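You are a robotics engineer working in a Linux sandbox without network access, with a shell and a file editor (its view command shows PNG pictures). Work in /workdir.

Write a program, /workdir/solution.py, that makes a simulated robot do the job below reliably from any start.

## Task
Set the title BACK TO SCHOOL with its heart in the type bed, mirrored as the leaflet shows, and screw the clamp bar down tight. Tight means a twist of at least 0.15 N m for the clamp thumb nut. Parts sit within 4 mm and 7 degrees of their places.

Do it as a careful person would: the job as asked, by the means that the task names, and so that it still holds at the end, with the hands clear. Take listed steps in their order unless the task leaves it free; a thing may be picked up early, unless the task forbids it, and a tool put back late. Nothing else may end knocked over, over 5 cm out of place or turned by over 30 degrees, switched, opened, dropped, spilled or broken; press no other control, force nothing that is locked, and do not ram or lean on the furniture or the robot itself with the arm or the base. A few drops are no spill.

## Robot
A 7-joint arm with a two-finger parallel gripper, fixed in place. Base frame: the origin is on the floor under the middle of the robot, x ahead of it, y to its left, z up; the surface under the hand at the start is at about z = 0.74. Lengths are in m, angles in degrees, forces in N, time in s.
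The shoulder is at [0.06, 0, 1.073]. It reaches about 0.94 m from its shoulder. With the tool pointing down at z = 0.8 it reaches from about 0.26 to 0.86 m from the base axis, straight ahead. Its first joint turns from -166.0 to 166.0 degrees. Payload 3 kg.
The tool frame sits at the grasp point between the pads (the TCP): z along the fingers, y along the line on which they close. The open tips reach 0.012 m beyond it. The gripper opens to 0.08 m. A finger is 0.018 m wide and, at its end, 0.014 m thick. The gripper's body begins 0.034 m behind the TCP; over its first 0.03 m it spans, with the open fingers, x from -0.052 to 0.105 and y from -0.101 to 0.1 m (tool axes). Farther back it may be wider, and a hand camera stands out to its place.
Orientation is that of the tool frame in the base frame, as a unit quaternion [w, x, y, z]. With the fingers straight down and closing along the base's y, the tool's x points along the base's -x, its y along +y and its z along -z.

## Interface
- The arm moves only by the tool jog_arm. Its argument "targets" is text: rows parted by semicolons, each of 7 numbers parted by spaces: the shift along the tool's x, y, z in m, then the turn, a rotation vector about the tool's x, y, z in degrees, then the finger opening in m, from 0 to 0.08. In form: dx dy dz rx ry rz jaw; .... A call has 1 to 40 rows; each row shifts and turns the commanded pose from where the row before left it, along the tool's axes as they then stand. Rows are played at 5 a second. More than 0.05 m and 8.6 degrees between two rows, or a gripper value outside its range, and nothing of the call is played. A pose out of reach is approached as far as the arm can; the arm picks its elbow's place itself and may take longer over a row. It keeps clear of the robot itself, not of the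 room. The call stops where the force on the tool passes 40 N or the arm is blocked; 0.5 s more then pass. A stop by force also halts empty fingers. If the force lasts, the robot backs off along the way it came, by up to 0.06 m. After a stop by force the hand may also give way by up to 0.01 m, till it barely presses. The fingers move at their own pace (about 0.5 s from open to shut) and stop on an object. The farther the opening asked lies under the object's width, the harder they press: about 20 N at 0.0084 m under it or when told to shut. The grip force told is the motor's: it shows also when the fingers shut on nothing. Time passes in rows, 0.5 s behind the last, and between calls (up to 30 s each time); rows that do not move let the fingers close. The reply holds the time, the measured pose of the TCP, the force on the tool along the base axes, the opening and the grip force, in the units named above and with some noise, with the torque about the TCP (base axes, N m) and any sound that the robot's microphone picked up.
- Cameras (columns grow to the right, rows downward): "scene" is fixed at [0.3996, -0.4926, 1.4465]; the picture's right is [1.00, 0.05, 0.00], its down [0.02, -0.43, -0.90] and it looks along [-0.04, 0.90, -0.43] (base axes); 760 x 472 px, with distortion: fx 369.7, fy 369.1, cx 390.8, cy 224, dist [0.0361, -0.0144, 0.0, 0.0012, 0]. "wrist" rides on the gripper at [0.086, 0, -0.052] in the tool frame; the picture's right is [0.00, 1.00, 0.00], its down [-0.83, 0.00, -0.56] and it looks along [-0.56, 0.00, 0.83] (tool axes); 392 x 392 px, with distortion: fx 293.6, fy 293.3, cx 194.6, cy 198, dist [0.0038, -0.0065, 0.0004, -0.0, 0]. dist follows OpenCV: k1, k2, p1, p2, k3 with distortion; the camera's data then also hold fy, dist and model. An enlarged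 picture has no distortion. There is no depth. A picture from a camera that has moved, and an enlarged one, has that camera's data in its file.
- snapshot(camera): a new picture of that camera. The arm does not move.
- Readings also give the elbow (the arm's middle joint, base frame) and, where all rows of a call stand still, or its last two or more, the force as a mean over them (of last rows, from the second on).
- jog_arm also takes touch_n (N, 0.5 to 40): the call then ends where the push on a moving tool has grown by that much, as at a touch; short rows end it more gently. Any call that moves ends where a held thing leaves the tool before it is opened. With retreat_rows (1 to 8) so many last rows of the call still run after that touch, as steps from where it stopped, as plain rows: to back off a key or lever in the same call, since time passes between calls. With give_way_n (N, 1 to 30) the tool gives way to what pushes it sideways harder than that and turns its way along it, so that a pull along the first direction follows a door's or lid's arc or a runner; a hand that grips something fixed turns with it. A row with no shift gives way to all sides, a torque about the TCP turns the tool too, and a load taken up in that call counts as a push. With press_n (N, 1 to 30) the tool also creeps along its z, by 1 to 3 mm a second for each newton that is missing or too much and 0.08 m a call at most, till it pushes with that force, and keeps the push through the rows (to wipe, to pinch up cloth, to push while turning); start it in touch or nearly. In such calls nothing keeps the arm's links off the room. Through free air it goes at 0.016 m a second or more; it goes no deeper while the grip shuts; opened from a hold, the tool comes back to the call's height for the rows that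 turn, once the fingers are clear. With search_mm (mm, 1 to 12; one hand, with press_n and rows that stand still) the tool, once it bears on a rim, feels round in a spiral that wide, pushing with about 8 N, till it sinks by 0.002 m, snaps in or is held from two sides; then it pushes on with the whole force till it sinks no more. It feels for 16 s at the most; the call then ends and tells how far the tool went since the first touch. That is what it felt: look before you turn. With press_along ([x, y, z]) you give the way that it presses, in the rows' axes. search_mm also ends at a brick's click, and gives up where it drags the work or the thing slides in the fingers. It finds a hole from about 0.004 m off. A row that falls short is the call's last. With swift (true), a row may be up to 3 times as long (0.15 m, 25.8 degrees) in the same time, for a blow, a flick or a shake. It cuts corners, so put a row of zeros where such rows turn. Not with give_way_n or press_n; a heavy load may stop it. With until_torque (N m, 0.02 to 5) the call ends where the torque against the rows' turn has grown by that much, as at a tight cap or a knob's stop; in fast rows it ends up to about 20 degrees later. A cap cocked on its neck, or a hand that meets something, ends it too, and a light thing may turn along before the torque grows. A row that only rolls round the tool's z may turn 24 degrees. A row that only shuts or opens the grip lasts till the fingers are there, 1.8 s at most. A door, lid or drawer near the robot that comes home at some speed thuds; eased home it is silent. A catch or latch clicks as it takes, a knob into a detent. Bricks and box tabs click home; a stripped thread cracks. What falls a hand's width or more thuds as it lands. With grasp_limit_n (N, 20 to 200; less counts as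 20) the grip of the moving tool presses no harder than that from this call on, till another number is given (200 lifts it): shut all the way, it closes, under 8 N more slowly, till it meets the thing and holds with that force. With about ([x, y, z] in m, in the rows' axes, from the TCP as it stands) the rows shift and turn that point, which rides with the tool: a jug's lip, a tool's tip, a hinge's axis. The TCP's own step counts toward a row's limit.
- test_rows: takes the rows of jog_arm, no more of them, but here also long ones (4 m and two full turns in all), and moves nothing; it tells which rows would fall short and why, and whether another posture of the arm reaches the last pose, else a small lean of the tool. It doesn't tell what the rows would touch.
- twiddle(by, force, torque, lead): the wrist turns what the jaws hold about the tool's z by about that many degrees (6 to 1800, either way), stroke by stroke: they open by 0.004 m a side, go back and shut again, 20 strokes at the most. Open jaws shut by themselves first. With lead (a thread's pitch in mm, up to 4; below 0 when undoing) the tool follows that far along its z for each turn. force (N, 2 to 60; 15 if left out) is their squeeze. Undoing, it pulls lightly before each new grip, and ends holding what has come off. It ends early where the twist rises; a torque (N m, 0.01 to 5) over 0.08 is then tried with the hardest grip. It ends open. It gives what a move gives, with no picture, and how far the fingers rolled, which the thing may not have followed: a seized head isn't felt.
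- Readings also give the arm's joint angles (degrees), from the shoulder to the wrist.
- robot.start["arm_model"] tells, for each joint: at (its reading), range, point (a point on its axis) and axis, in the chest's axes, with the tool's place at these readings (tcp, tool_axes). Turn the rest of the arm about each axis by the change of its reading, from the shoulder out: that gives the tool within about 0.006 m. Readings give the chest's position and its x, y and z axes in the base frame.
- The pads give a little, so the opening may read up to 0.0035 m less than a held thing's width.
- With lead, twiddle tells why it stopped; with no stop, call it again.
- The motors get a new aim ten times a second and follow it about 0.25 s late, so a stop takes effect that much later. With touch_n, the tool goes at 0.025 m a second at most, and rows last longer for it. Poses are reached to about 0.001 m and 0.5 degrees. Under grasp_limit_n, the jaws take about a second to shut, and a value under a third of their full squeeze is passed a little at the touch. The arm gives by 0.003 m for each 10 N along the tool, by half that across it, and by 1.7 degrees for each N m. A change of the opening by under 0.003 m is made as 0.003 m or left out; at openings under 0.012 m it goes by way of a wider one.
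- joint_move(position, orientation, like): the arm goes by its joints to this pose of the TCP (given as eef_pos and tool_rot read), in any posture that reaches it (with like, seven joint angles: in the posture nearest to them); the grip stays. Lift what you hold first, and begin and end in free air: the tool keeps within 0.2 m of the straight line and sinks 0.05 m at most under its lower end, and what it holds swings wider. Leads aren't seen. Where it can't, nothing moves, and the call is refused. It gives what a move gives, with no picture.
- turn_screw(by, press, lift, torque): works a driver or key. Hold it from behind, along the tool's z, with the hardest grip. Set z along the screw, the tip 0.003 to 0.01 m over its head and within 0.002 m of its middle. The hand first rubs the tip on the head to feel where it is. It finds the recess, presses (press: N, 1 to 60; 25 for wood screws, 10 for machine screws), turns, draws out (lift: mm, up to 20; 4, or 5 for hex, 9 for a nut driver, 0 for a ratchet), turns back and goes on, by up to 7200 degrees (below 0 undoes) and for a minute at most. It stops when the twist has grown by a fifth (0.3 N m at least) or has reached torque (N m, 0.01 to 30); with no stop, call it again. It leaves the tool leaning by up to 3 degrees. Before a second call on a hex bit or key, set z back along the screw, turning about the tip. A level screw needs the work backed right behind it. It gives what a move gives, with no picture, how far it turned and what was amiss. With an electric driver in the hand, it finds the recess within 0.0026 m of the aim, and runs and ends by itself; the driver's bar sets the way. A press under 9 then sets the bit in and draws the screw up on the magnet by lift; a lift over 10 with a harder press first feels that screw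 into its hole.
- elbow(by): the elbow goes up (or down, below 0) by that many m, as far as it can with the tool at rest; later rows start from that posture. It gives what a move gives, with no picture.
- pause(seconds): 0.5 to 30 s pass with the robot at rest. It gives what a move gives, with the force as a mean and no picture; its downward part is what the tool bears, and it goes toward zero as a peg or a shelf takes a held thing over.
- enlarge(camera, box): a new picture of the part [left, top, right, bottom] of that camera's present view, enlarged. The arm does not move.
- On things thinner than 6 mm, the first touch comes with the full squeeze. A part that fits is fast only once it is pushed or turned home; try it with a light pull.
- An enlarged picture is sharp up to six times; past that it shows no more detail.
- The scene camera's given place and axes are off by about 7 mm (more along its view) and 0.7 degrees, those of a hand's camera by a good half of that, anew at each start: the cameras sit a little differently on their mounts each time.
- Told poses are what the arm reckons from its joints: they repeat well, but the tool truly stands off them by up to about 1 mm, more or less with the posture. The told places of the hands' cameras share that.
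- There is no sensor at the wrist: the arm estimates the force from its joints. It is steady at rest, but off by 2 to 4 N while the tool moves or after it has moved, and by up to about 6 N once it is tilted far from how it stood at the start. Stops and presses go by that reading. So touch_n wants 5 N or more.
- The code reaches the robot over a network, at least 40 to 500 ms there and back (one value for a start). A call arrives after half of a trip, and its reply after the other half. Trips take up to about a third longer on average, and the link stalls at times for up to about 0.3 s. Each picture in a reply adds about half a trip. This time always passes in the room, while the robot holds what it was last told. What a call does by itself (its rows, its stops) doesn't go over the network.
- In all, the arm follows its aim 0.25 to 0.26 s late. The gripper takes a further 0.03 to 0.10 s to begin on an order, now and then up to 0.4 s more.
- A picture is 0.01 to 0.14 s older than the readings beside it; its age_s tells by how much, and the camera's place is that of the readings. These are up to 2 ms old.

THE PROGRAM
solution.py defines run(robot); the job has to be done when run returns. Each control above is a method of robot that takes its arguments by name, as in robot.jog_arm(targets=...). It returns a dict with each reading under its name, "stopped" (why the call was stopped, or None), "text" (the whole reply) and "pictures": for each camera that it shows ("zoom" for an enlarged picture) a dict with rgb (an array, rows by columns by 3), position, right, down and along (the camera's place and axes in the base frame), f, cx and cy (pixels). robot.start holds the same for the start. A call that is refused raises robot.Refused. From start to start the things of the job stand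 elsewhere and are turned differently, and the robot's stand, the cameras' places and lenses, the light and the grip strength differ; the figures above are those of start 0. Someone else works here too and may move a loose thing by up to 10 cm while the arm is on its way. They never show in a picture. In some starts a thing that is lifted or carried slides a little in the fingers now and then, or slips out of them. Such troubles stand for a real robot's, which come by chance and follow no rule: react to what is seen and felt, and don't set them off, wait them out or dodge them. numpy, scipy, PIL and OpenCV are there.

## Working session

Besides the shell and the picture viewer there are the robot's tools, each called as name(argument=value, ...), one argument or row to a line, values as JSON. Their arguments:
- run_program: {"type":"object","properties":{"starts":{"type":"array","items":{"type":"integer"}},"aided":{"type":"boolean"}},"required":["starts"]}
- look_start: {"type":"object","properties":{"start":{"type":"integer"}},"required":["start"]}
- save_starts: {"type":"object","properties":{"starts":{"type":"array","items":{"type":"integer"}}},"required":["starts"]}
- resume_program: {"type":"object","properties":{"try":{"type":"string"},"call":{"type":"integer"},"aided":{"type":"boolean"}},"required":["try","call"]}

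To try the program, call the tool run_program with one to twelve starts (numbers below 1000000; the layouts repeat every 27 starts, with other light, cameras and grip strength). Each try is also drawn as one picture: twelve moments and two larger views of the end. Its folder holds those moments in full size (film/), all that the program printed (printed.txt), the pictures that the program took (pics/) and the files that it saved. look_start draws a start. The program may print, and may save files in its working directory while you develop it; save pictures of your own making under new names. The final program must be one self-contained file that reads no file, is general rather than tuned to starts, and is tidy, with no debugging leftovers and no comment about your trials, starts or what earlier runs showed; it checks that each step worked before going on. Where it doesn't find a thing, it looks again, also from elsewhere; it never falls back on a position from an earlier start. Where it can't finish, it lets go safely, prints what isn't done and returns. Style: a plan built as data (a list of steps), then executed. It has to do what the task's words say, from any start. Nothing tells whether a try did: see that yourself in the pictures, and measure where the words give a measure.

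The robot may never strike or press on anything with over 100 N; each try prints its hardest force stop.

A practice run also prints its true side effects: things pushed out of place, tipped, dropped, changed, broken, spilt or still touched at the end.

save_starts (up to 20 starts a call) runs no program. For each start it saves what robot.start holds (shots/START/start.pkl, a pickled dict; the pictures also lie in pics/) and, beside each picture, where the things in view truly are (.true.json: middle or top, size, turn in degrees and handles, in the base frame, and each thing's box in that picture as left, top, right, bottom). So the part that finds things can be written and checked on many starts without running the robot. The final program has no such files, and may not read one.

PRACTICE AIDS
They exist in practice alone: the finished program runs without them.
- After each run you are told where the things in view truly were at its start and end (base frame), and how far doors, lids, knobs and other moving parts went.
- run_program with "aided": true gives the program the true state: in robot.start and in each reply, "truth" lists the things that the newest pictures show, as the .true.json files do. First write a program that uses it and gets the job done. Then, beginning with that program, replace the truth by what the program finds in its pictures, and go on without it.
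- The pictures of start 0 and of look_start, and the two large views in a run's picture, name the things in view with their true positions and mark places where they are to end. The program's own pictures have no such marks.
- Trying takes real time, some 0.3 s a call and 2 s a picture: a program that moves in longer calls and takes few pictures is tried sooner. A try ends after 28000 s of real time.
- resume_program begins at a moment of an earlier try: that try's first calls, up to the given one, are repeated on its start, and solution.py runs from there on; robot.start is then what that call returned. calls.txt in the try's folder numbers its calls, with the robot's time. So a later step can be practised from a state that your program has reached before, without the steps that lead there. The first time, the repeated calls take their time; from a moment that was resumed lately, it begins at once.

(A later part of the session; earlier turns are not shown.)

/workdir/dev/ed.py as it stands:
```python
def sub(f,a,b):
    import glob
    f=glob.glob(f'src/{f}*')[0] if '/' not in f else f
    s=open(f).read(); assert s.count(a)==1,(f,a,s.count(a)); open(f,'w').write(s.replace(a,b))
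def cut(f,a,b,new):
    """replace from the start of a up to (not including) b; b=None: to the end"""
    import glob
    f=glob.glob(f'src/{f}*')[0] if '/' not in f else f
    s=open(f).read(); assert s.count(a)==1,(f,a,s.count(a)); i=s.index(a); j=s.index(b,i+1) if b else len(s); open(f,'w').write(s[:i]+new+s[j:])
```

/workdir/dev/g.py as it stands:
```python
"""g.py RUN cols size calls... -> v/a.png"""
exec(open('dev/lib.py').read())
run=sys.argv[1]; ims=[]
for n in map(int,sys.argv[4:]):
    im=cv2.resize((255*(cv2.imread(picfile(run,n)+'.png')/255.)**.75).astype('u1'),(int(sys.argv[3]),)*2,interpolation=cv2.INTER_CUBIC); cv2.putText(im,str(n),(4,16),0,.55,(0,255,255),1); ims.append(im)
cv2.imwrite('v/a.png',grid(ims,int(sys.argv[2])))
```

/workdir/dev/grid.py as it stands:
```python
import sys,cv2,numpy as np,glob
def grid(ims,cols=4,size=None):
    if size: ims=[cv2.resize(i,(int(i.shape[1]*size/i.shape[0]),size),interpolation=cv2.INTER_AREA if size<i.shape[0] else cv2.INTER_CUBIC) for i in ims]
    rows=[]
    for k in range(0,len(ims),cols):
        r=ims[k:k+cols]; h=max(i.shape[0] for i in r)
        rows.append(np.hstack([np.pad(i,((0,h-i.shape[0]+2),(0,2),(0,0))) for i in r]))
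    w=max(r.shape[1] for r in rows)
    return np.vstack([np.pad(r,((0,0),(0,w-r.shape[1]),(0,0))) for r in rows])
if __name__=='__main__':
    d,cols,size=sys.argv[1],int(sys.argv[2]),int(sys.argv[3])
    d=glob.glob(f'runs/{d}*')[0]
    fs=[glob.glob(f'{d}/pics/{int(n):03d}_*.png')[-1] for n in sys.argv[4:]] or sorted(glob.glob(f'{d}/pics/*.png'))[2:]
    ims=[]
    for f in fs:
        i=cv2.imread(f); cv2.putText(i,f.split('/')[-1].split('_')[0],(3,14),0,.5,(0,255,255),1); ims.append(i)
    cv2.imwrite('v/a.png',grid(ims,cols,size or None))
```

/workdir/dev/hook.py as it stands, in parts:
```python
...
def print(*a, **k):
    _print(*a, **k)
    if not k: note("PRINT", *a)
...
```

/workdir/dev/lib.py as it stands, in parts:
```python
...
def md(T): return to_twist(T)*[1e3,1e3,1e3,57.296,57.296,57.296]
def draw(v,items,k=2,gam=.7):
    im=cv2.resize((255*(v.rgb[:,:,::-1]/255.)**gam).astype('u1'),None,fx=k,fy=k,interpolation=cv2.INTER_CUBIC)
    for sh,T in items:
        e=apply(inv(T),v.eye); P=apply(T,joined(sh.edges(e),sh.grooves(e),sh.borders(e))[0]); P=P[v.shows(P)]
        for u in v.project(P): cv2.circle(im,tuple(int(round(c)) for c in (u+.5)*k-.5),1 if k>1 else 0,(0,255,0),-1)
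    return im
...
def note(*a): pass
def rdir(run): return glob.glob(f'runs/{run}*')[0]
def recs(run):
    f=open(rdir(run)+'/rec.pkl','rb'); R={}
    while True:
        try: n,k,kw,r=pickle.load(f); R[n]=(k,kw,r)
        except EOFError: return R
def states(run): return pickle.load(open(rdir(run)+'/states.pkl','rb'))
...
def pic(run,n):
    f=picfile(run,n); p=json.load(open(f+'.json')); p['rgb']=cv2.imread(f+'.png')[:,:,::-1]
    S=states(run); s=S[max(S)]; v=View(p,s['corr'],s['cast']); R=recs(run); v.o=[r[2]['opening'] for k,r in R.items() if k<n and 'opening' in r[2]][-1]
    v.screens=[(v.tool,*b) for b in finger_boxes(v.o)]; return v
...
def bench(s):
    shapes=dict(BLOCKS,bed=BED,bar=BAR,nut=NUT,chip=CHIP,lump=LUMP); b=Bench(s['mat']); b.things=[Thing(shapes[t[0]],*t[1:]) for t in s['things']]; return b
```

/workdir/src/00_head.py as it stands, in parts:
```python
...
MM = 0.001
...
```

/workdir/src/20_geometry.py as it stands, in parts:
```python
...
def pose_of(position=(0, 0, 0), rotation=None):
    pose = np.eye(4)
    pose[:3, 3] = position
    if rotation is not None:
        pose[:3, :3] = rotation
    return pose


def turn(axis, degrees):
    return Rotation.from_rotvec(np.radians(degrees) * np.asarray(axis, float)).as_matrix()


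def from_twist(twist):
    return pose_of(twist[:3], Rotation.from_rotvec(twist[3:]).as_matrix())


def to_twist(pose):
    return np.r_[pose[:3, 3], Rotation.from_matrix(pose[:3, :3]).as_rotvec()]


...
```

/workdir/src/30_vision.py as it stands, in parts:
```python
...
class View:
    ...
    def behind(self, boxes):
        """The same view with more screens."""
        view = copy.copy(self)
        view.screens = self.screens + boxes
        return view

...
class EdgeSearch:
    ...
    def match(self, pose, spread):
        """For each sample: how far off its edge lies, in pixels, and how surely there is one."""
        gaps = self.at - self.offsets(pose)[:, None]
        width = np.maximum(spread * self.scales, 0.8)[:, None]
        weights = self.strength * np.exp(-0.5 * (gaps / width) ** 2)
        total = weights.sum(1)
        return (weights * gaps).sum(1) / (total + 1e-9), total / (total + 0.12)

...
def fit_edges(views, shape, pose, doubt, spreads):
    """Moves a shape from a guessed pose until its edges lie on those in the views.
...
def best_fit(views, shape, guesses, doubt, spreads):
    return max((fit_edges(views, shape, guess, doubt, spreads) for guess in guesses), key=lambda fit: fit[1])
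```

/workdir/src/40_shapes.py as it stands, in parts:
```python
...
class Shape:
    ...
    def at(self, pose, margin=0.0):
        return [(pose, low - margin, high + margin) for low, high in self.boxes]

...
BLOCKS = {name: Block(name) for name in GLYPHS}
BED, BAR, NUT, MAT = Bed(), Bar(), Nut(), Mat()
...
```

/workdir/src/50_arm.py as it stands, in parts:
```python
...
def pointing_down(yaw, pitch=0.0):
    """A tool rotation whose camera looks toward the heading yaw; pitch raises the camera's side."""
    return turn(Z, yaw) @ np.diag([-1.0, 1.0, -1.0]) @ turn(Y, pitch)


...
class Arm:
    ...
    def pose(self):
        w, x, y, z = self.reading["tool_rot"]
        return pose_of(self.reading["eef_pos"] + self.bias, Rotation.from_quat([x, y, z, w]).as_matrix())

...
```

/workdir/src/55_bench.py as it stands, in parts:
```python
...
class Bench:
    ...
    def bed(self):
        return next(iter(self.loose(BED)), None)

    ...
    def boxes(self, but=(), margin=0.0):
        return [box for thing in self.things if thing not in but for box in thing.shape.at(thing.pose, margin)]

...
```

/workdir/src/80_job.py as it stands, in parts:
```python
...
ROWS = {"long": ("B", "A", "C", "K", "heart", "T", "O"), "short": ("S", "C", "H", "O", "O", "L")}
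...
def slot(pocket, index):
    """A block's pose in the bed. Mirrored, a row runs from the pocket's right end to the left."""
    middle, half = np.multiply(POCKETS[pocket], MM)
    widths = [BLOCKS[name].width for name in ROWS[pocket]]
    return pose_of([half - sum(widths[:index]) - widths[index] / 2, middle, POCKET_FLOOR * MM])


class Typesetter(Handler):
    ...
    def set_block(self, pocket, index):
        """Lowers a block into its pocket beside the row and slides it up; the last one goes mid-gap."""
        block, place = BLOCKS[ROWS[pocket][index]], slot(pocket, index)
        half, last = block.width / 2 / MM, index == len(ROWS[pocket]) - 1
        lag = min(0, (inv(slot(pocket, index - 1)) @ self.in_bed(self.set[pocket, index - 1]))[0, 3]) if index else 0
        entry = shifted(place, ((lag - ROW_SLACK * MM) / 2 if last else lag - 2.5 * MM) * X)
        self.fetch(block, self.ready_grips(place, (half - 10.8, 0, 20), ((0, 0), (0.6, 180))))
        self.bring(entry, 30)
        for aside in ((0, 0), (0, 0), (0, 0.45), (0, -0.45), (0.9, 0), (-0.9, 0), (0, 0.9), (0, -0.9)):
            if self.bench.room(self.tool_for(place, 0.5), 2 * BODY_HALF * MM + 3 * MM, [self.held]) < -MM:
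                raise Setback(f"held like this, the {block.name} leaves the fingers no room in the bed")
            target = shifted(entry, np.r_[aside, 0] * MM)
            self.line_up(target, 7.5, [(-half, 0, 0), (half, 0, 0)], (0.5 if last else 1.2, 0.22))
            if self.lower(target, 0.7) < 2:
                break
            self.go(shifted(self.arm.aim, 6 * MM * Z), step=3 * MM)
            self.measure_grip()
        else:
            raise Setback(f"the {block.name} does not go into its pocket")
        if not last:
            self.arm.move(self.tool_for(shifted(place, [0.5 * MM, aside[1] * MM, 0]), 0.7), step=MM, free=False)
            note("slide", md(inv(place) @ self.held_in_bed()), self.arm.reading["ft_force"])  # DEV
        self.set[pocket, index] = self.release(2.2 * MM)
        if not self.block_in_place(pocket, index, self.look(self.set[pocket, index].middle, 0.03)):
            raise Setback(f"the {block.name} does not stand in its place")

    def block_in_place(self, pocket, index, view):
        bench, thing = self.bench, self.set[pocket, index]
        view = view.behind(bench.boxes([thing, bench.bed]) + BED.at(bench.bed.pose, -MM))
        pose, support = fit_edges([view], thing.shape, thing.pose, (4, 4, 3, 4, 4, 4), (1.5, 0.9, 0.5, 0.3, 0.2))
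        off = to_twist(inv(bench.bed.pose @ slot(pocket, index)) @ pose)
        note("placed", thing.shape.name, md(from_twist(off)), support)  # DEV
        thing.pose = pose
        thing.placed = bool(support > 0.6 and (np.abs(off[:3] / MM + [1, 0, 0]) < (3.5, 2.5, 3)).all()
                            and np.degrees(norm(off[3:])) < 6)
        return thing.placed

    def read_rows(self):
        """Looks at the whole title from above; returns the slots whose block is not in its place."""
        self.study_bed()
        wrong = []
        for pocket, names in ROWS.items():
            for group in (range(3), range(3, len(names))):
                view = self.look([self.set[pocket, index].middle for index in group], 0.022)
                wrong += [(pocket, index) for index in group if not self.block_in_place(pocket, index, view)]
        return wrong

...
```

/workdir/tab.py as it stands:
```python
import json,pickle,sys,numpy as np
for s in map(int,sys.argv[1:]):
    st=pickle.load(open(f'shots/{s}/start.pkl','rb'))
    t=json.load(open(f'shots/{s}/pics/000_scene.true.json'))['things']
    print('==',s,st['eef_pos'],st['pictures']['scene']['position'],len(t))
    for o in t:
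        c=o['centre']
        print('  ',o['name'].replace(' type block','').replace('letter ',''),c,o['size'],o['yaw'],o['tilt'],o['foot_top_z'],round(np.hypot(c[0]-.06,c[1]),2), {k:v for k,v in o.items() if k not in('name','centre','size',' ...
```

View /workdir/v/a.png

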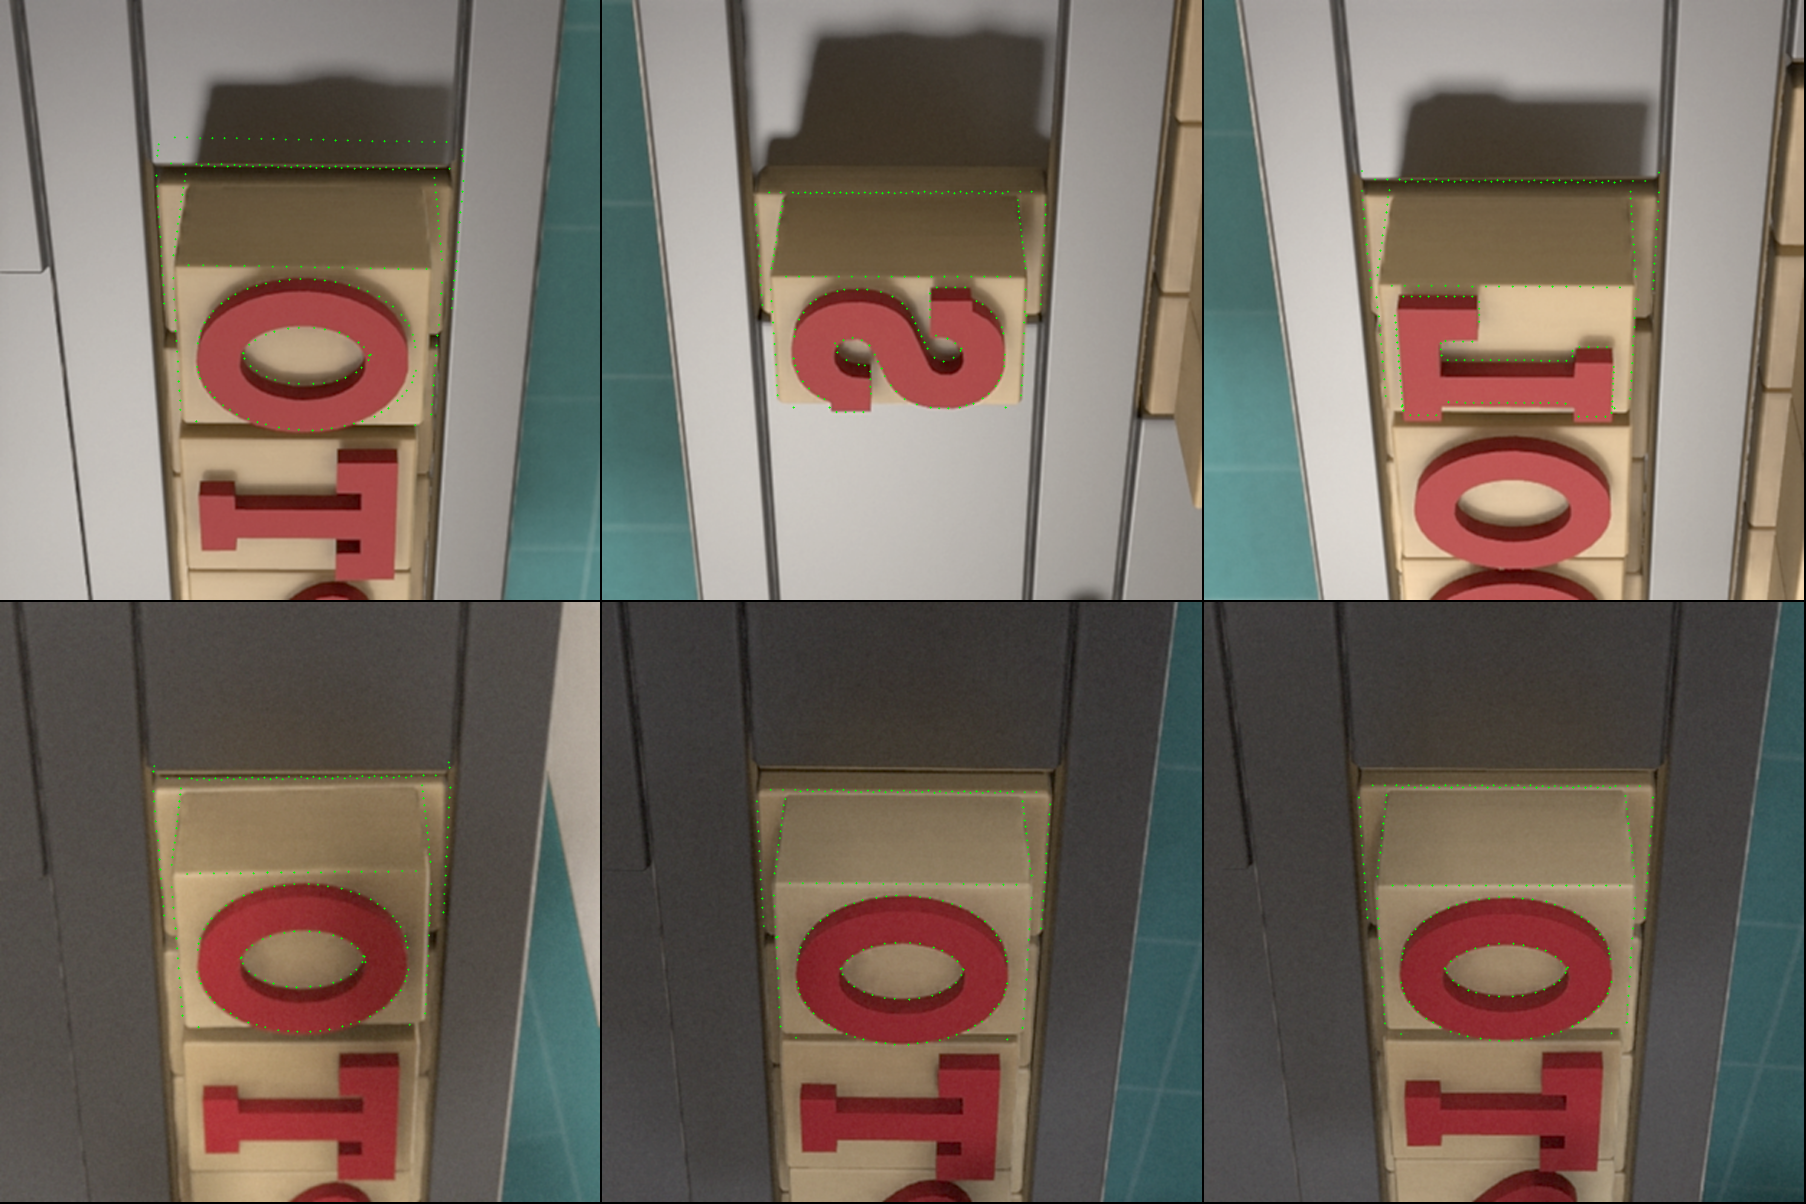

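```bash
cd /workdir && cat > dev/t10.py <<'E'
exec(open('dev/lib.py').read())
import re
def fit(v,B,place):
    seated,_=best_fit([v],B,[place@pose_of(x*MM*X) for x in (1,-1,-3)],(4,2,.05,.05,.05,3),(1.5,.9,.5))
    return fit_edges([v],B,seated,(4,4,3,4,4,4),(.4,.3,.2,.2))
for run in ('021_start17','021_start24','021_start0'):
    S=states(run)
    for l in open(rdir(run)+'/notes.txt'):
        m=re.match(r'#(\d+) ===== (\d+)',l)
        if m: k=int(m[2])
        if ' placed ' in l and k<17:
            n=int(l.split()[0][1:]); p,i=('long',k-4) if k<11 else ('short',k-11)
            b=bench(S[k]); v=pic(run,n).behind(b.boxes([b.bed])+BED.at(b.bed.pose,-MM)); place=b.bed.pose@slot(p,i); B=BLOCKS[ROWS[p][i]]
            T,s=fit(v,B,place); out=[]
            for P in (pose_of([0,0,2.5*MM],turn(X,9.5)),pose_of([0,0,2.5*MM],turn(Y,15)),pose_of([0,0,2.5*MM],turn(Y,-15)),pose_of([0,0,5*MM])):
                pl=place@inv(P); T2,s2=fit(v,B,pl); o=md(inv(pl)@T2); out.append('%.2f x%.1f z%.1f a%.1f'%(s2,o[0],o[2],norm(o[3:])))
            print(run[4:],n,B.name,md(inv(place)@T).round(1),round(s,2),'|',' | '.join(out))
E
python3 dev/t10.py; grep -E " bed | slide " runs/021_start17*/notes.txt | cut -c1-100
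```

```text
start17 73 B [ 0.4 -0.4 -0.4  0.3 -0.9 -0.6] 0.86 | 0.81 x0.1 z2.2 a7.3 | 0.41 x-1.8 z2.0 a2.3 | 0.69 x-3.9 z0.7 a4.7 | 0.86 x0.4 z4.6 a1.2
start17 128 A [ 0.2  0.5 -0.6  0.2 -0.9 -0.1] 0.84 | 0.76 x-0.1 z2.2 a6.5 | 0.84 x-0.0 z1.9 a14.1 | 0.65 x-4.4 z0.6 a4.8 | 0.84 x0.2 z4.4 a0.9
start17 149 C [-0.8 -0.2  0.2 -0.2  0.5 -0. ] 0.89 | 0.88 x-0.3 z3.1 a7.2 | 0.89 x-0.5 z2.9 a15.3 | 0.89 x-0.9 z2.4 a14.3 | 0.89 x-0.8 z5.2 a0.6
start17 169 K [ 0.6 -0.4 -0.   0.1  0.4 -0.5] 0.88 | 0.84 x0.7 z2.3 a6.9 | 0.88 x0.7 z2.3 a15.2 | 0.88 x0.5 z2.6 a14.5 | 0.88 x0.6 z4.9 a0.6
start17 191 heart [ 1.7  0.5 -0.6  0.3 -0.9  0. ] 0.87 | 0.79 x1.5 z2.1 a5.9 | 0.43 x-4.9 z6.3 a4.2 | 0.69 x-2.1 z0.3 a5.2 | 0.87 x1.7 z4.4 a0.9
start17 216 T [ 0.7 -0.2 -0.7  0.2 -1.2  0.4] 0.82 | 0.77 x0.6 z1.9 a6.5 | 0.36 x2.8 z1.6 a11.3 | 0.67 x-2.5 z0.7 a7.9 | 0.82 x0.7 z4.3 a1.4
start17 237 O [-1.4  0.1  0.1  0.1 -1.2  0.1] 0.86 | 0.78 x-1.7 z2.9 a5.8 | 0.86 x-1.3 z3.0 a13.8 | 0.74 x-5.2 z2.6 a9.9 | 0.86 x-1.4 z5.1 a1.2
start17 257 O [-0.2 -0.1 -0.3  0.2 -1.5 -0.3] 0.85 | 0.79 x-0.4 z2.4 a6.4 | 0.85 x-0.2 z2.3 a13.5 | 0.67 x-4.0 z0.0 a5.1 | 0.85 x-0.2 z4.7 a1.5
start17 297 S [-0.2  0.2  0.  -0.1 -1.9  0.4] 0.8 | 0.72 x-0.4 z2.9 a5.9 | 0.80 x-0.1 z2.5 a12.9 | 0.67 x-5.1 z1.1 a4.8 | 0.80 x-0.2 z5.0 a1.9
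start17 317 S [-0.3  0.1  0.  -0.1 -1.7  0.4] 0.85 | 0.78 x-0.3 z2.7 a5.8 | 0.85 x-0.2 z2.6 a13.2 | 0.69 x-4.9 z0.9 a4.6 | 0.85 x-0.3 z5.0 a1.7
start17 338 C [-0.1  0.2 -0.3 -0.1 -0.7 -0.9] 0.81 | 0.75 x-1.0 z3.1 a7.1 | 0.83 x0.6 z1.8 a12.8 | 0.65 x-3.4 z-0.4 a4.4 | 0.81 x-0.1 z4.7 a1.1
start17 364 H [-0.1  0.4 -0.8 -0.1 -0.9  0. ] 0.84 | 0.76 x0.0 z1.8 a5.7 | 0.84 x-0.2 z1.7 a13.9 | 0.65 x-4.5 z0.4 a5.1 | 0.84 x-0.1 z4.3 a0.8
start17 388 O [ 0.3 -0.1 -0.4  0.  -1.3  0.4] 0.83 | 0.77 x-0.3 z2.8 a5.7 | 0.83 x0.3 z2.0 a13.4 | 0.65 x-3.5 z-0.1 a4.7 | 0.83 x0.3 z4.6 a1.4
start17 424 O [ 0.9  0.2 -0.6  0.  -2.3  0.1] 0.84 | 0.78 x0.6 z2.3 a6.4 | 0.85 x0.8 z1.8 a12.5 | 0.63 x-2.1 z0.5 a2.5 | 0.84 x0.9 z4.4 a2.3
start17 453 L [-1.3  0.3 -0.7  0.3 -1.4 -0.6] 0.85 | 0.78 x-1.4 z2.0 a7.9 | 0.85 x-1.3 z1.9 a13.5 | 0.76 x-4.5 z1.6 a10.4 | 0.85 x-1.2 z4.2 a1.7
start17 473 L [-1.1  0.4 -0.5  0.4 -1.2 -2.2] 0.87 | 0.79 x-1.5 z2.3 a7.9 | 0.87 x-1.2 z2.3 a13.9 | 0.74 x-4.1 z1.2 a9.6 | 0.86 x-1.1 z4.4 a2.5
start24 88 B [-0.2  0.8 -0.3 -0.  -1.1 -0.1] 0.87 | 0.84 x-0.3 z2.3 a6.9 | 0.43 x0.7 z0.9 a7.7 | 0.70 x-4.9 z0.9 a4.1 | 0.87 x-0.1 z4.7 a1.1
start24 126 A [ 0.3  0.5  0.1 -0.2 -1.1  0.3] 0.88 | 0.82 x0.3 z2.5 a7.0 | 0.36 x-7.7 z4.9 a11.7 | 0.71 x-8.6 z6.6 a8.2 | 0.88 x0.3 z5.1 a1.1
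start24 149 C [ 0.2  0.4  0.4 -0.1 -1.2 -0.1] 0.87 | 0.86 x0.2 z2.9 a9.5 | 0.35 x-1.4 z2.2 a1.8 | 0.69 x-4.6 z1.6 a4.4 | 0.87 x0.3 z5.3 a1.2
start24 187 K [ 0.3  0.6 -0.2 -0.1 -1.  -0. ] 0.87 | 0.87 x0.3 z2.4 a9.4 | 0.38 x-1.2 z0.8 a1.0 | 0.69 x-5.0 z1.6 a4.4 | 0.87 x0.3 z4.8 a1.0
start24 238 heart [ 0.1  0.6  0.2 -0.2 -1.4 -0.1] 0.87 | 0.84 x0.8 z2.3 a7.5 | 0.87 x0.2 z2.6 a13.4 | 0.71 x-4.5 z1.2 a5.0 | 0.87 x0.1 z5.2 a1.4
start24 259 T [-0.5  0.3  0.3  0.  -0.6  0.1] 0.85 | 0.82 x0.1 z2.3 a6.8 | 0.45 x2.6 z3.3 a12.9 | 0.68 x-5.1 z0.9 a4.2 | 0.85 x-0.3 z5.2 a1.0
start24 283 O [-1.2  0.5  0.5 -0.2 -1.6 -0.1] 0.88 | 0.84 x-0.9 z2.7 a7.7 | 0.87 x-0.2 z2.8 a11.9 | 0.77 x-5.8 z3.7 a10.5 | 0.88 x-1.1 z5.5 a1.6
start24 303 O [-2.1  0.4  0.3 -0.  -1.6  1.6] 0.87 | 0.84 x-1.8 z2.3 a6.8 | 0.86 x-1.7 z3.1 a13.2 | 0.83 x-4.5 z2.7 a13.1 | 0.87 x-2.0 z5.2 a2.3
start24 322 O [-1.9  0.6  0.7  0.1 -1.8  0.5] 0.87 | 0.82 x-1.7 z2.8 a6.9 | 0.86 x-1.2 z3.3 a12.4 | 0.81 x-5.3 z3.1 a11.9 | 0.87 x-1.8 z5.6 a1.9
start24 341 O [-1.1  0.3  0.6  0.  -1.4  0. ] 0.86 | 0.82 x-1.1 z3.0 a7.6 | 0.86 x0.0 z2.7 a11.6 | 0.74 x-5.6 z3.3 a9.6 | 0.86 x-1.1 z5.6 a1.4
start24 364 O [-1.7  0.3  0.4 -0.1 -1.3 -0.4] 0.87 | 0.82 x-1.7 z2.9 a7.6 | 0.84 x-0.7 z2.6 a12.1 | 0.83 x-4.7 z3.0 a11.6 | 0.87 x-1.7 z5.4 a1.3
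start24 383 O [-1.2  0.1  0.3 -0.  -1.6 -0.1] 0.87 | 0.82 x-1.4 z2.9 a7.3 | 0.86 x-0.3 z2.6 a11.6 | 0.77 x-5.0 z2.8 a10.5 | 0.87 x-1.2 z5.3 a1.6
start0 87 B [ 0.1 -0.4  0.6  0.  -0.6 -0.4] 0.83 | 0.79 x0.6 z3.3 a7.2 | 0.67 x1.3 z1.4 a2.9 | 0.84 x-1.3 z2.1 a13.5 | 0.84 x-0.0 z5.5 a0.7
start0 107 A [ 1.2  0.7  0.2 -0.  -1.3 -0. ] 0.88 | 0.82 x1.2 z2.7 a7.3 | 0.39 x-4.4 z3.6 a8.7 | 0.60 x-0.6 z1.5 a3.7 | 0.88 x1.2 z5.2 a1.3
start0 143 C [ 0.3 -0.6  0.4 -0.  -1.8 -0.1] 0.88 | 0.83 x0.5 z2.6 a8.0 | 0.88 x0.5 z2.7 a13.1 | 0.66 x-6.0 z1.7 a2.7 | 0.88 x0.4 z5.3 a1.8
start0 165 K [-0.5  0.2 -0.  -0.1 -1.2 -1.1] 0.87 | 0.82 x-0.6 z2.4 a7.8 | 0.86 x-0.5 z2.6 a13.8 | 0.66 x-6.7 z1.6 a3.7 | 0.87 x-0.5 z5.0 a1.6
start0 185 heart [ 0.2  0.   0.1 -0.1 -1.9  0.1] 0.88 | 0.81 x0.2 z2.5 a7.1 | 0.88 x0.2 z2.5 a13.1 | 0.66 x-5.6 z1.0 a4.3 | 0.88 x0.2 z5.1 a1.9
start0 221 T [-0.2 -0.9  0.1 -0.2  0.2 -0. ] 0.78 | 0.78 x0.2 z2.6 a6.7 | 0.77 x0.1 z2.6 a14.4 | 0.70 x-3.3 z1.4 a7.6 | 0.78 x-0.4 z5.0 a0.4
start0 242 O [-0.   0.3  0.1 -0.1 -1.9  0.2] 0.87 | 0.82 x-0.1 z2.6 a7.1 | 0.87 x0.0 z2.6 a13.1 | 0.70 x-4.2 z1.7 a7.4 | 0.87 x-0.0 z5.1 a1.9
start0 263 O [-0.1  0.4  0.2 -0.1 -2.  -1.3] 0.87 | 0.82 x-0.2 z2.8 a8.0 | 0.87 x0.0 z2.7 a13.0 | 0.76 x-5.5 z3.9 a10.5 | 0.87 x-0.0 z5.2 a2.4
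start0 283 O [-0.5  0.8  0.3 -0.2 -2.2  1.4] 0.87 | 0.79 x-0.5 z2.8 a7.1 | 0.87 x-0.3 z2.9 a12.8 | 0.79 x-5.1 z3.9 a12.2 | 0.87 x-0.4 z5.3 a2.6
start0 305 O [-0.5  0.7  0.3 -0.1 -2.2  0.2] 0.85 | 0.81 x-0.0 z2.3 a8.1 | 0.86 x-0.3 z2.9 a12.7 | 0.74 x-6.3 z4.6 a12.7 | 0.86 x-0.4 z5.2 a2.2
start0 325 S [-1.9 -0.5  0.5 -0.  -1.5  0.7] 0.88 | 0.83 x-2.0 z2.9 a7.2 | 0.88 x-1.6 z3.4 a13.3 | 0.70 x-8.4 z2.0 a3.6 | 0.88 x-1.9 z5.5 a1.6
start0 347 C [ 1.3 -0.2 -0.6  0.  -1.7 -0.5] 0.88 | 0.71 x1.2 z1.9 a7.2 | 0.34 x-3.2 z1.7 a4.2 | 0.66 x-4.2 z0.5 a2.4 | 0.88 x1.4 z4.4 a1.7
start0 384 H [-0.   0.4 -0.9 -0.2 -0.7 -0.1] 0.88 | 0.88 x0.1 z1.6 a9.2 | 0.88 x-0.2 z1.6 a14.2 | 0.67 x-5.4 z0.4 a3.1 | 0.88 x0.0 z4.1 a0.8
start0 406 O [ 0.5  0.  -0.  -0.1 -1.8 -0.3] 0.88 | 0.88 x0.5 z2.5 a9.5 | 0.88 x0.5 z2.3 a13.1 | 0.66 x-5.4 z0.9 a2.5 | 0.88 x0.5 z5.0 a1.9
start0 428 O [-0.1  0.1 -0.5 -0.1 -1.8 -0.4] 0.88 | 0.85 x-0.2 z2.1 a8.1 | 0.88 x-0.2 z2.0 a13.1 | 0.67 x-5.9 z0.5 a3.1 | 0.88 x-0.2 z4.5 a1.7
start0 447 L [-1.7  0.1 -0.6 -0.1 -1.7 -1.6] 0.87 | 0.83 x-2.2 z2.4 a7.4 | 0.87 x-1.1 z2.0 a11.8 | 0.84 x-3.9 z1.5 a12.2 | 0.87 x-1.7 z4.4 a2.3
#45 steel bed [0.81, 0.59, 0.6] bed@[575.7 -49.2 761.2] yaw -90.1 tilt 0.9 m 0.81
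#45 ===== 3 measure the type bed robot 50s real 87s
#48 steel bed [0.77, 0.58, 0.65] bed@[577.  -49.  759.2] yaw -90.0 tilt 0.2 m 0.77
#63 bed [ 1.05 -0.37 -0.1   0.01  0.02  0.05] 0.8266
#69 slide [-0.42  0.15  0.77  0.08  0.42  0.14] [0.9, 1.6, 0.2]
#116 bed [ 0.05  0.44 -0.06 -0.01  0.02 -0.05] 0.8178
#124 slide [-0.05 -0.2   0.86 -0.19  0.32 -0.01] [1.8, 2.6, 0.9]
#140 bed [-1.57 -0.27  0.14  0.01 -0.09  0.04] 0.8217
#145 slide [ 0.72  0.26  0.95  0.03  0.09 -0.04] [1.3, -0.2, 0.3]
#161 bed [-0.06  0.01 -0.   -0.   -0.11  0.03] 0.8094
#165 slide [ 0.23 -0.1   1.13 -0.08 -0.3   0.15] [1.5, 0.1, -0.2]
#181 bed [ 1.35  0.57  0.25  0.01 -0.01 -0.08] 0.818
#187 slide [-0.17  0.02  0.73  0.02  0.07 -0.19] [0.3, 1.7, 0.5]
#203 bed [-0.14 -0.04 -0.06  0.03  0.06 -0.01] 0.7921
#212 slide [-0.11 -0.43  1.28  0.17  0.04 -0.09] [0.4, 1.8, 0.4]
#228 bed [ 0.14 -0.19 -0.32 -0.01  0.05 -0.05] 0.7385
#249 bed [ 0.23 -0.06 -0.08 -0.01  0.05  0.01] 0.7607
#288 bed [-0.15 -0.06  0.44 -0.01  0.04  0.16] 0.856
#293 slide [-0.35  0.37  0.93 -0.18  0.08 -0.1 ] [0.6, 2.6, 0.6]
#309 bed [-0.25  0.05  0.01 -0.02  0.04  0.02] 0.8518
#313 slide [ 0.12  0.24  0.91 -0.24  0.31 -0.  ] [-0.3, 2.5, 0.3]
#329 bed [-0.1  -0.25  0.05 -0.01  0.01  0.12] 0.8493
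#334 slide [ 0.13 -0.04  0.82 -0.27  0.03 -0.15] [0.6, 1.9, 0.1]
#351 bed [ 0.01  0.53 -0.14 -0.02 -0.05 -0.2 ] 0.8263
#360 slide [ 0.24 -0.15  0.89 -0.08 -0.13  0.11] [-0.4, 2.1, -0.5]
#376 bed [ 0.   -0.05  0.07 -0.02 -0.04 -0.01] 0.8319
#384 slide [-0.    0.02  1.2  -0.19 -0.15 -0.04] [0.2, 2.9, 0.7]
#416 bed [ 0.37 -0.15 -0.01  0.   -0.01 -0.02] 0.7976
#420 slide [-0.16  0.13  1.14  0.1   0.04  0.17] [0.9, 1.6, 0.5]
#436 bed [ 0.03  0.19 -0.02 -0.01  0.03  0.01] 0.8109
#465 bed [-0.07  0.17  0.22 -0.01  0.02  0.02] 0.8218
#476 steel bed [0.72] bed@[575.9 -48.  760.1] yaw -90.6 tilt 1.6 m 0.72
#494 bed [ 0.35 -0.25  0.07 -0.    0.    0.08] 0.8486
```

```bash
cd /workdir && python3 - <<'E'
exec(open('dev/ed.py').read())
cut('80','    def block_in_place','    def read_rows','''    def block_in_place(self, pocket, index, view):
        bench, thing = self.bench, self.set[pocket, index]
        place = bench.bed.pose @ slot(pocket, index)
        view = view.behind(bench.boxes([thing, bench.bed]) + BED.at(bench.bed.pose, -MM))
        guesses = [place @ pose_of(x * MM * X) for x in (1, -1, -3)]
        seated, _ = best_fit([view], thing.shape, guesses, (4, 2, 0.05, 0.05, 0.05, 3), (1.5, 0.9, 0.5))
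        thing.pose, support = fit_edges([view], thing.shape, seated, (4, 4, 1.5, 4, 4, 4), (0.4, 0.3, 0.2, 0.2))
        off = to_twist(inv(place) @ thing.pose)
        note("placed", thing.shape.name, md(from_twist(off)), support)  # DEV
        thing.placed = bool(support > 0.66 and (np.abs(off[:3] / MM + [0.5, 0, 0]) < (3.5, 2.5, 3)).all()
                            and np.degrees(norm(off[3:])) < 5)
        return thing.placed

''')
sub('80','[0.5 * MM, aside[1] * MM, 0]','[MM, aside[1] * MM, 0]')
E
sed -n '/===== 18/,/===== 19/p' runs/021_start17*/notes.txt | cut -c1-420; python3 - <<'E'
exec(open('dev/lib.py').read())
R=recs('021_start17')
for n in range(484,524):
    k,kw,r=R[n]
    print(n,k,{a:(b if a!='targets' else '%d rows, last %s'%(b.count(';')+1,b.split(';')[-1][-9:])) for a,b in kw.items()},*(r.get(x) for x in ('eef_pos','opening','ft_force','ft_torque')) if k=='jog_arm' else '')
E
python3 dev/g.py 021_start17 3 560 485 486 494 495 503 513 2>&1 | tail -1
```

```text
#483 ===== 18 lay the clamp bar on robot 698s real 628s
#484 grasp True [22.  0. 18.] [ 0.03  0.02 -1.  ] 0.028 0.5463
#486 examine bar@[689.4 -83.8 756.8] yaw 104.5 tilt 2.7 m 0.81 [-0.65  0.24  1.94 -0.88 -0.19  0.33]
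#487 grasp True [22.  0. 18.] [ 0.03  0.04 -1.  ] 0.028 0.5431
#490 shut 0.0154 0.016 40.5 [-0.81  0.36  0.71  0.12  0.05  0.01]
#494 bed [ 0.35 -0.25  0.07 -0.    0.    0.08] 0.8486
#495 in hand [-0.39  0.37 -3.52  1.39 -1.93 -0.12] 0.8542 0.0154
#497 settle 0 [ 0.17 -0.86  0.74  0.26  0.1  -0.11] 3.076
#498 settle 1 [ 0.24 -0.34 -0.15 -0.23 -0.07 -0.02] 0.8452
#499 lower 10.42 [-0.35  0.38 10.23 -0.15 -0.01  0.02] [2.2, 0.2, 0.8]
#500 stopped: stopped in row 2: the force on the tool passed its limit at 47 N (the readings are from after the stop); the commanded pose is now the measured one
#503 bar [ 3.63 -0.27  3.64  3.14  1.13 17.92] 0.6732
#509 search bow: [0.2829, 0.012, 1.3108]
joints allow a turn about the tool's z of: [270.0, -140.0]
the tool went since the first touch: [-0.0024, 0.001, -0.0001]
chest position: [-0.0003, 0.0001, 1.0728]
chest axes: [[1.0, 0.0, 0.0003], [0.0, 1.0, 0.0], [-0.0003, 0.0, 1.0]]
stops so far: 1, the hardest at 47 N
#513 bar [ 1.18 -1.52 24.83  0.19  0.45  4.49] 0.6959
#519 stopped: stopped in row 3: the force on the tool passed its limit at 40 N (the readings are from after the stop); the commanded pose is now the measured one
#519 search 0.0, -0.0001]
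chest position: [0.0, 0.0001, 1.0728]
chest axes: [[1.0, 0.0, 0.0], [0.0, 1.0, 0.0], [0.0, 0.0, 1.0]]
stops so far: 2, the hardest at 47 N
stopped in row 3: the force on the tool passed its limit at 40 N (the readings are from after the stop); the commanded pose is now the measured one
#523 bar [ 0.2   0.81  0.62  0.19  2.52 -0.28] 0.7328
#523 ===== 19 start the right nut robot 780s real 734s
484 test_rows {'targets': '7 rows, last  0.027600'}
485 jog_arm {'targets': '16 rows, last  0.070000'} [0.6823, -0.0632, 0.8269] 0.0697 [0.1, 0.9, -0.7] [-0.14, -0.02, -0.06]
486 enlarge {'camera': 'wrist', 'box': [0, 0, 392, 392]}
487 test_rows {'targets': '4 rows, last  0.070000'}
488 jog_arm {'targets': '3 rows, last  0.028000'} [0.6822, -0.0641, 0.799] 0.0286 [1.0, 0.7, 1.0] [-0.06, 0.24, -0.06]
489 jog_arm {'targets': '9 rows, last  0.028000', 'touch_n': 8} [0.6834, -0.0634, 0.7681] 0.0286 [0.3, -0.2, 1.2] [-0.13, 0.03, 0.1]
490 jog_arm {'targets': '3 rows, last  0.000000'} [0.6835, -0.0633, 0.7682] 0.0154 [0.5, 0.0, 1.1] [-0.11, 0.03, 0.1]
491 jog_arm {'targets': '6 rows, last  0.000000'} [0.683, -0.0631, 0.8032] 0.0154 [0.0, 0.1, -0.8] [-0.16, -0.04, -0.26]
492 test_rows {'targets': '10 rows, last  0.000000'}
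493 jog_arm {'targets': '28 rows, last  0.000000'} [0.5989, -0.0781, 0.8087] 0.0154 [0.2, -0.1, -0.6] [0.04, 0.3, -0.01]
494 enlarge {'camera': 'wrist', 'box': [0, 0, 392, 392]}
495 enlarge {'camera': 'wrist', 'box': [0, 0, 392, 392]}
496 jog_arm {'targets': '3 rows, last  0.000000'} [0.5756, -0.0716, 0.8119] 0.0154 [0.7, 0.5, -0.7] [-0.01, 0.17, -0.01]
497 jog_arm {'targets': '4 rows, last  0.000000', 'touch_n': 8} [0.5755, -0.0724, 0.8031] 0.0154 [0.0, 1.5, -0.8] [-0.29, 0.06, 0.15]
498 jog_arm {'targets': '6 rows, last  0.000000'} [0.575, -0.0725, 0.804] 0.0154 [0.0, 0.1, -1.4] [-0.05, 0.09, -0.02]
499 jog_arm {'targets': '10 rows, last  0.000000', 'touch_n': 6} [0.5751, -0.0719, 0.7931] 0.0154 [2.2, 0.2, 0.8] [-0.28, 0.21, 0.02]
500 jog_arm {'targets': '3 rows, last  0.021400'} [0.5748, -0.072, 0.7936] 0.0216 [0.7, 0.5, 0.3] [-0.17, 0.16, -0.03]
501 jog_arm {'targets': '5 rows, last  0.021400'} [0.5758, -0.0721, 0.8131] 0.0216 [0.6, -0.9, 0.3] [0.0, 0.17, -0.06]
502 jog_arm {'targets': '3 rows, last  0.021400'} [0.5768, -0.0734, 0.8482] 0.0216 [0.6, -0.1, -0.4] [-0.07, 0.12, -0.07]
503 enlarge {'camera': 'wrist', 'box': [0, 0, 392, 392]}
504 test_rows {'targets': '3 rows, last  0.021400'}
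505 jog_arm {'targets': '6 rows, last  0.021400'} [0.5751, -0.1282, 0.8347] 0.0216 [-0.3, 0.1, -0.1] [-0.2, 0.2, -0.08]
506 jog_arm {'targets': '3 rows, last  0.026000'} [0.5752, -0.1298, 0.8245] 0.0266 [0.6, 0.6, 0.4] [-0.01, 0.27, 0.08]
507 jog_arm {'targets': '9 rows, last  0.026000', 'touch_n': 8} [0.5757, -0.131, 0.7955] 0.0266 [0.5, 0.3, 0.3] [-0.03, 0.14, 0.2]
508 jog_arm {'targets': '3 rows, last  0.000000'} [0.5756, -0.131, 0.7955] 0.0 [0.5, 0.3, 0.3] [-0.02, 0.16, 0.2]
509 jog_arm {'targets': '3 rows, last  0.000000', 'press_n': 8, 'search_mm': 3} [0.5731, -0.1308, 0.7886] 0.0 [-6.6, -1.3, 10.3] [-0.05, 0.23, 0.11]
510 jog_arm {'targets': '3 rows, last  0.006000'} [0.5728, -0.1307, 0.7887] 0.0059 [0.7, -0.1, 0.9] [-0.11, 0.2, 0.02]
511 jog_arm {'targets': '5 rows, last  0.006000'} [0.5741, -0.1281, 0.8065] 0.0059 [0.8, -0.5, -0.1] [0.06, 0.07, -0.22]
512 jog_arm {'targets': '3 rows, last  0.006000'} [0.5734, -0.1258, 0.8407] 0.0059 [0.2, 0.2, -1.1] [-0.12, 0.2, -0.17]
513 enlarge {'camera': 'wrist', 'box': [0, 0, 392, 392]}
514 test_rows {'targets': '4 rows, last  0.006000'}
515 jog_arm {'targets': '8 rows, last  0.006000'} [0.5767, 0.0236, 0.8392] 0.0059 [-0.3, -0.8, -0.2] [0.07, 0.09, -0.07]
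516 jog_arm {'targets': '3 rows, last  0.026000'} [0.5759, 0.0241, 0.8302] 0.026 [0.4, 0.1, 0.6] [-0.05, 0.15, 0.03]
517 jog_arm {'targets': '9 rows, last  0.026000', 'touch_n': 8} [0.5749, 0.0261, 0.8007] 0.026 [0.1, 1.0, 0.4] [-0.23, 0.05, 0.07]
518 jog_arm {'targets': '3 rows, last  0.000000'} [0.575, 0.0269, 0.8005] 0.0 [0.9, 0.0, 0.7] [-0.33, 0.1, -0.06]
519 jog_arm {'targets': '3 rows, last  0.000000', 'press_n': 8, 'search_mm': 3} [0.5814, 0.0284, 0.7889] 0.0 [-0.7, 0.7, 0.9] [-0.1, -0.07, -0.01]
520 jog_arm {'targets': '3 rows, last  0.006000'} [0.5813, 0.0283, 0.7889] 0.0062 [-0.9, 0.1, -0.6] [-0.1, -0.06, -0.01]
521 jog_arm {'targets': '5 rows, last  0.006000'} [0.5819, 0.0268, 0.8089] 0.0062 [0.5, 1.2, -0.9] [-0.09, 0.22, -0.17]
522 jog_arm {'targets': '3 rows, last  0.006000'} [0.5828, 0.0226, 0.8437] 0.0062 [0.4, 1.2, -0.7] [-0.22, 0.2, 0.03]
523 enlarge {'camera': 'wrist', 'box': [0, 0, 392, 392]}
ValueError: 485 is not in list
```

```bash
cd /workdir && cat > dev/t11.py <<'E'
exec(open('dev/lib.py').read())
run='021_start17'; ims=[]
g0=pose_of(np.multiply((22,0,18),MM),pointing_down(180))
for n in (486,495,503,513,523):
    v=pic(run,n); items=[]
    if n==495:
        T,s=fit_edges([v],BAR,v.tool@pose_of([0,0,4*MM])@inv(g0),(4,1,4,1,6,1),(1.5,.9,.5,.3,.2,.12)); print(md(g0@inv(v.tool)@T),s); ims.append(draw(v,[(BAR,T)],2)[:,100:-100])
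        T,s=fit_edges([v],BAR,v.tool@inv(g0),(4,1,4,1,6,1),(1.5,.9,.5,.3,.2,.12)); print(md(g0@inv(v.tool)@T),s)
    ims.append(draw(v,items,2)[:,100:-100])
cv2.imwrite('v/a.png',grid(ims,3))
E
python3 dev/t11.py; python3 tab.py 17 | head -40
```

```text
[ 0.4   0.37 -2.81  1.39 -1.89 -0.12] 0.8542442968870105
[ 0.39  0.37 -2.75  1.38 -1.84 -0.12] 0.8542587753687887
== 17 [0.4191, 0.2445, 1.0412] [ 0.4014 -0.6447  1.444 ] 16
   steel type bed [0.575, -0.05, 0.761] [0.25, 0.092, 0.03] -90.0 0 [0.746, 0.776] 0.52 
   b [0.689, 0.118, 0.758] [0.016, 0.03, 0.023] -25.0 0 [0.746, 0.769] 0.64 
   a [0.641, -0.455, 0.75] [0.02, 0.03, 0.023] -79.0 90 [0.74, 0.76] 0.74 
   c [0.653, -0.242, 0.758] [0.018, 0.03, 0.023] -173.0 0 [0.746, 0.769] 0.64 
   k [0.596, 0.228, 0.758] [0.02, 0.03, 0.023] -105.0 0 [0.746, 0.769] 0.58 
   heart [0.506, -0.268, 0.758] [0.022, 0.03, 0.023] -84.0 0 [0.746, 0.769] 0.52 
   t [0.483, -0.402, 0.754] [0.018, 0.03, 0.023] 30.0 23 [0.74, 0.768] 0.58 
   o [0.51, 0.267, 0.758] [0.019, 0.03, 0.023] -29.0 0 [0.746, 0.769] 0.52 
   s [0.775, -0.197, 0.758] [0.016, 0.03, 0.023] 104.0 0 [0.746, 0.769] 0.74 
   c [0.62, 0.187, 0.758] [0.018, 0.03, 0.023] 121.0 0 [0.746, 0.769] 0.59 
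   h [0.56, -0.212, 0.758] [0.02, 0.03, 0.023] 82.0 0 [0.746, 0.769] 0.54 
   o [0.457, 0.082, 0.752] [0.019, 0.03, 0.023] -60.0 0 [0.74, 0.763] 0.41 
   o [0.434, -0.153, 0.752] [0.019, 0.03, 0.023] -4.0 0 [0.74, 0.763] 0.4 
   l [0.63, 0.142, 0.758] [0.016, 0.03, 0.023] 67.0 0 [0.746, 0.769] 0.59 
   black clamp bar [0.689, -0.083, 0.756] [0.24, 0.016, 0.013] 104.0 2 [0.746, 0.767] 0.63 
   clamp thumb nut [0.774, 0.036, 0.751] [0.022, 0.022, 0.011] 144.0 0 [0.746, 0.757] 0.71 
```

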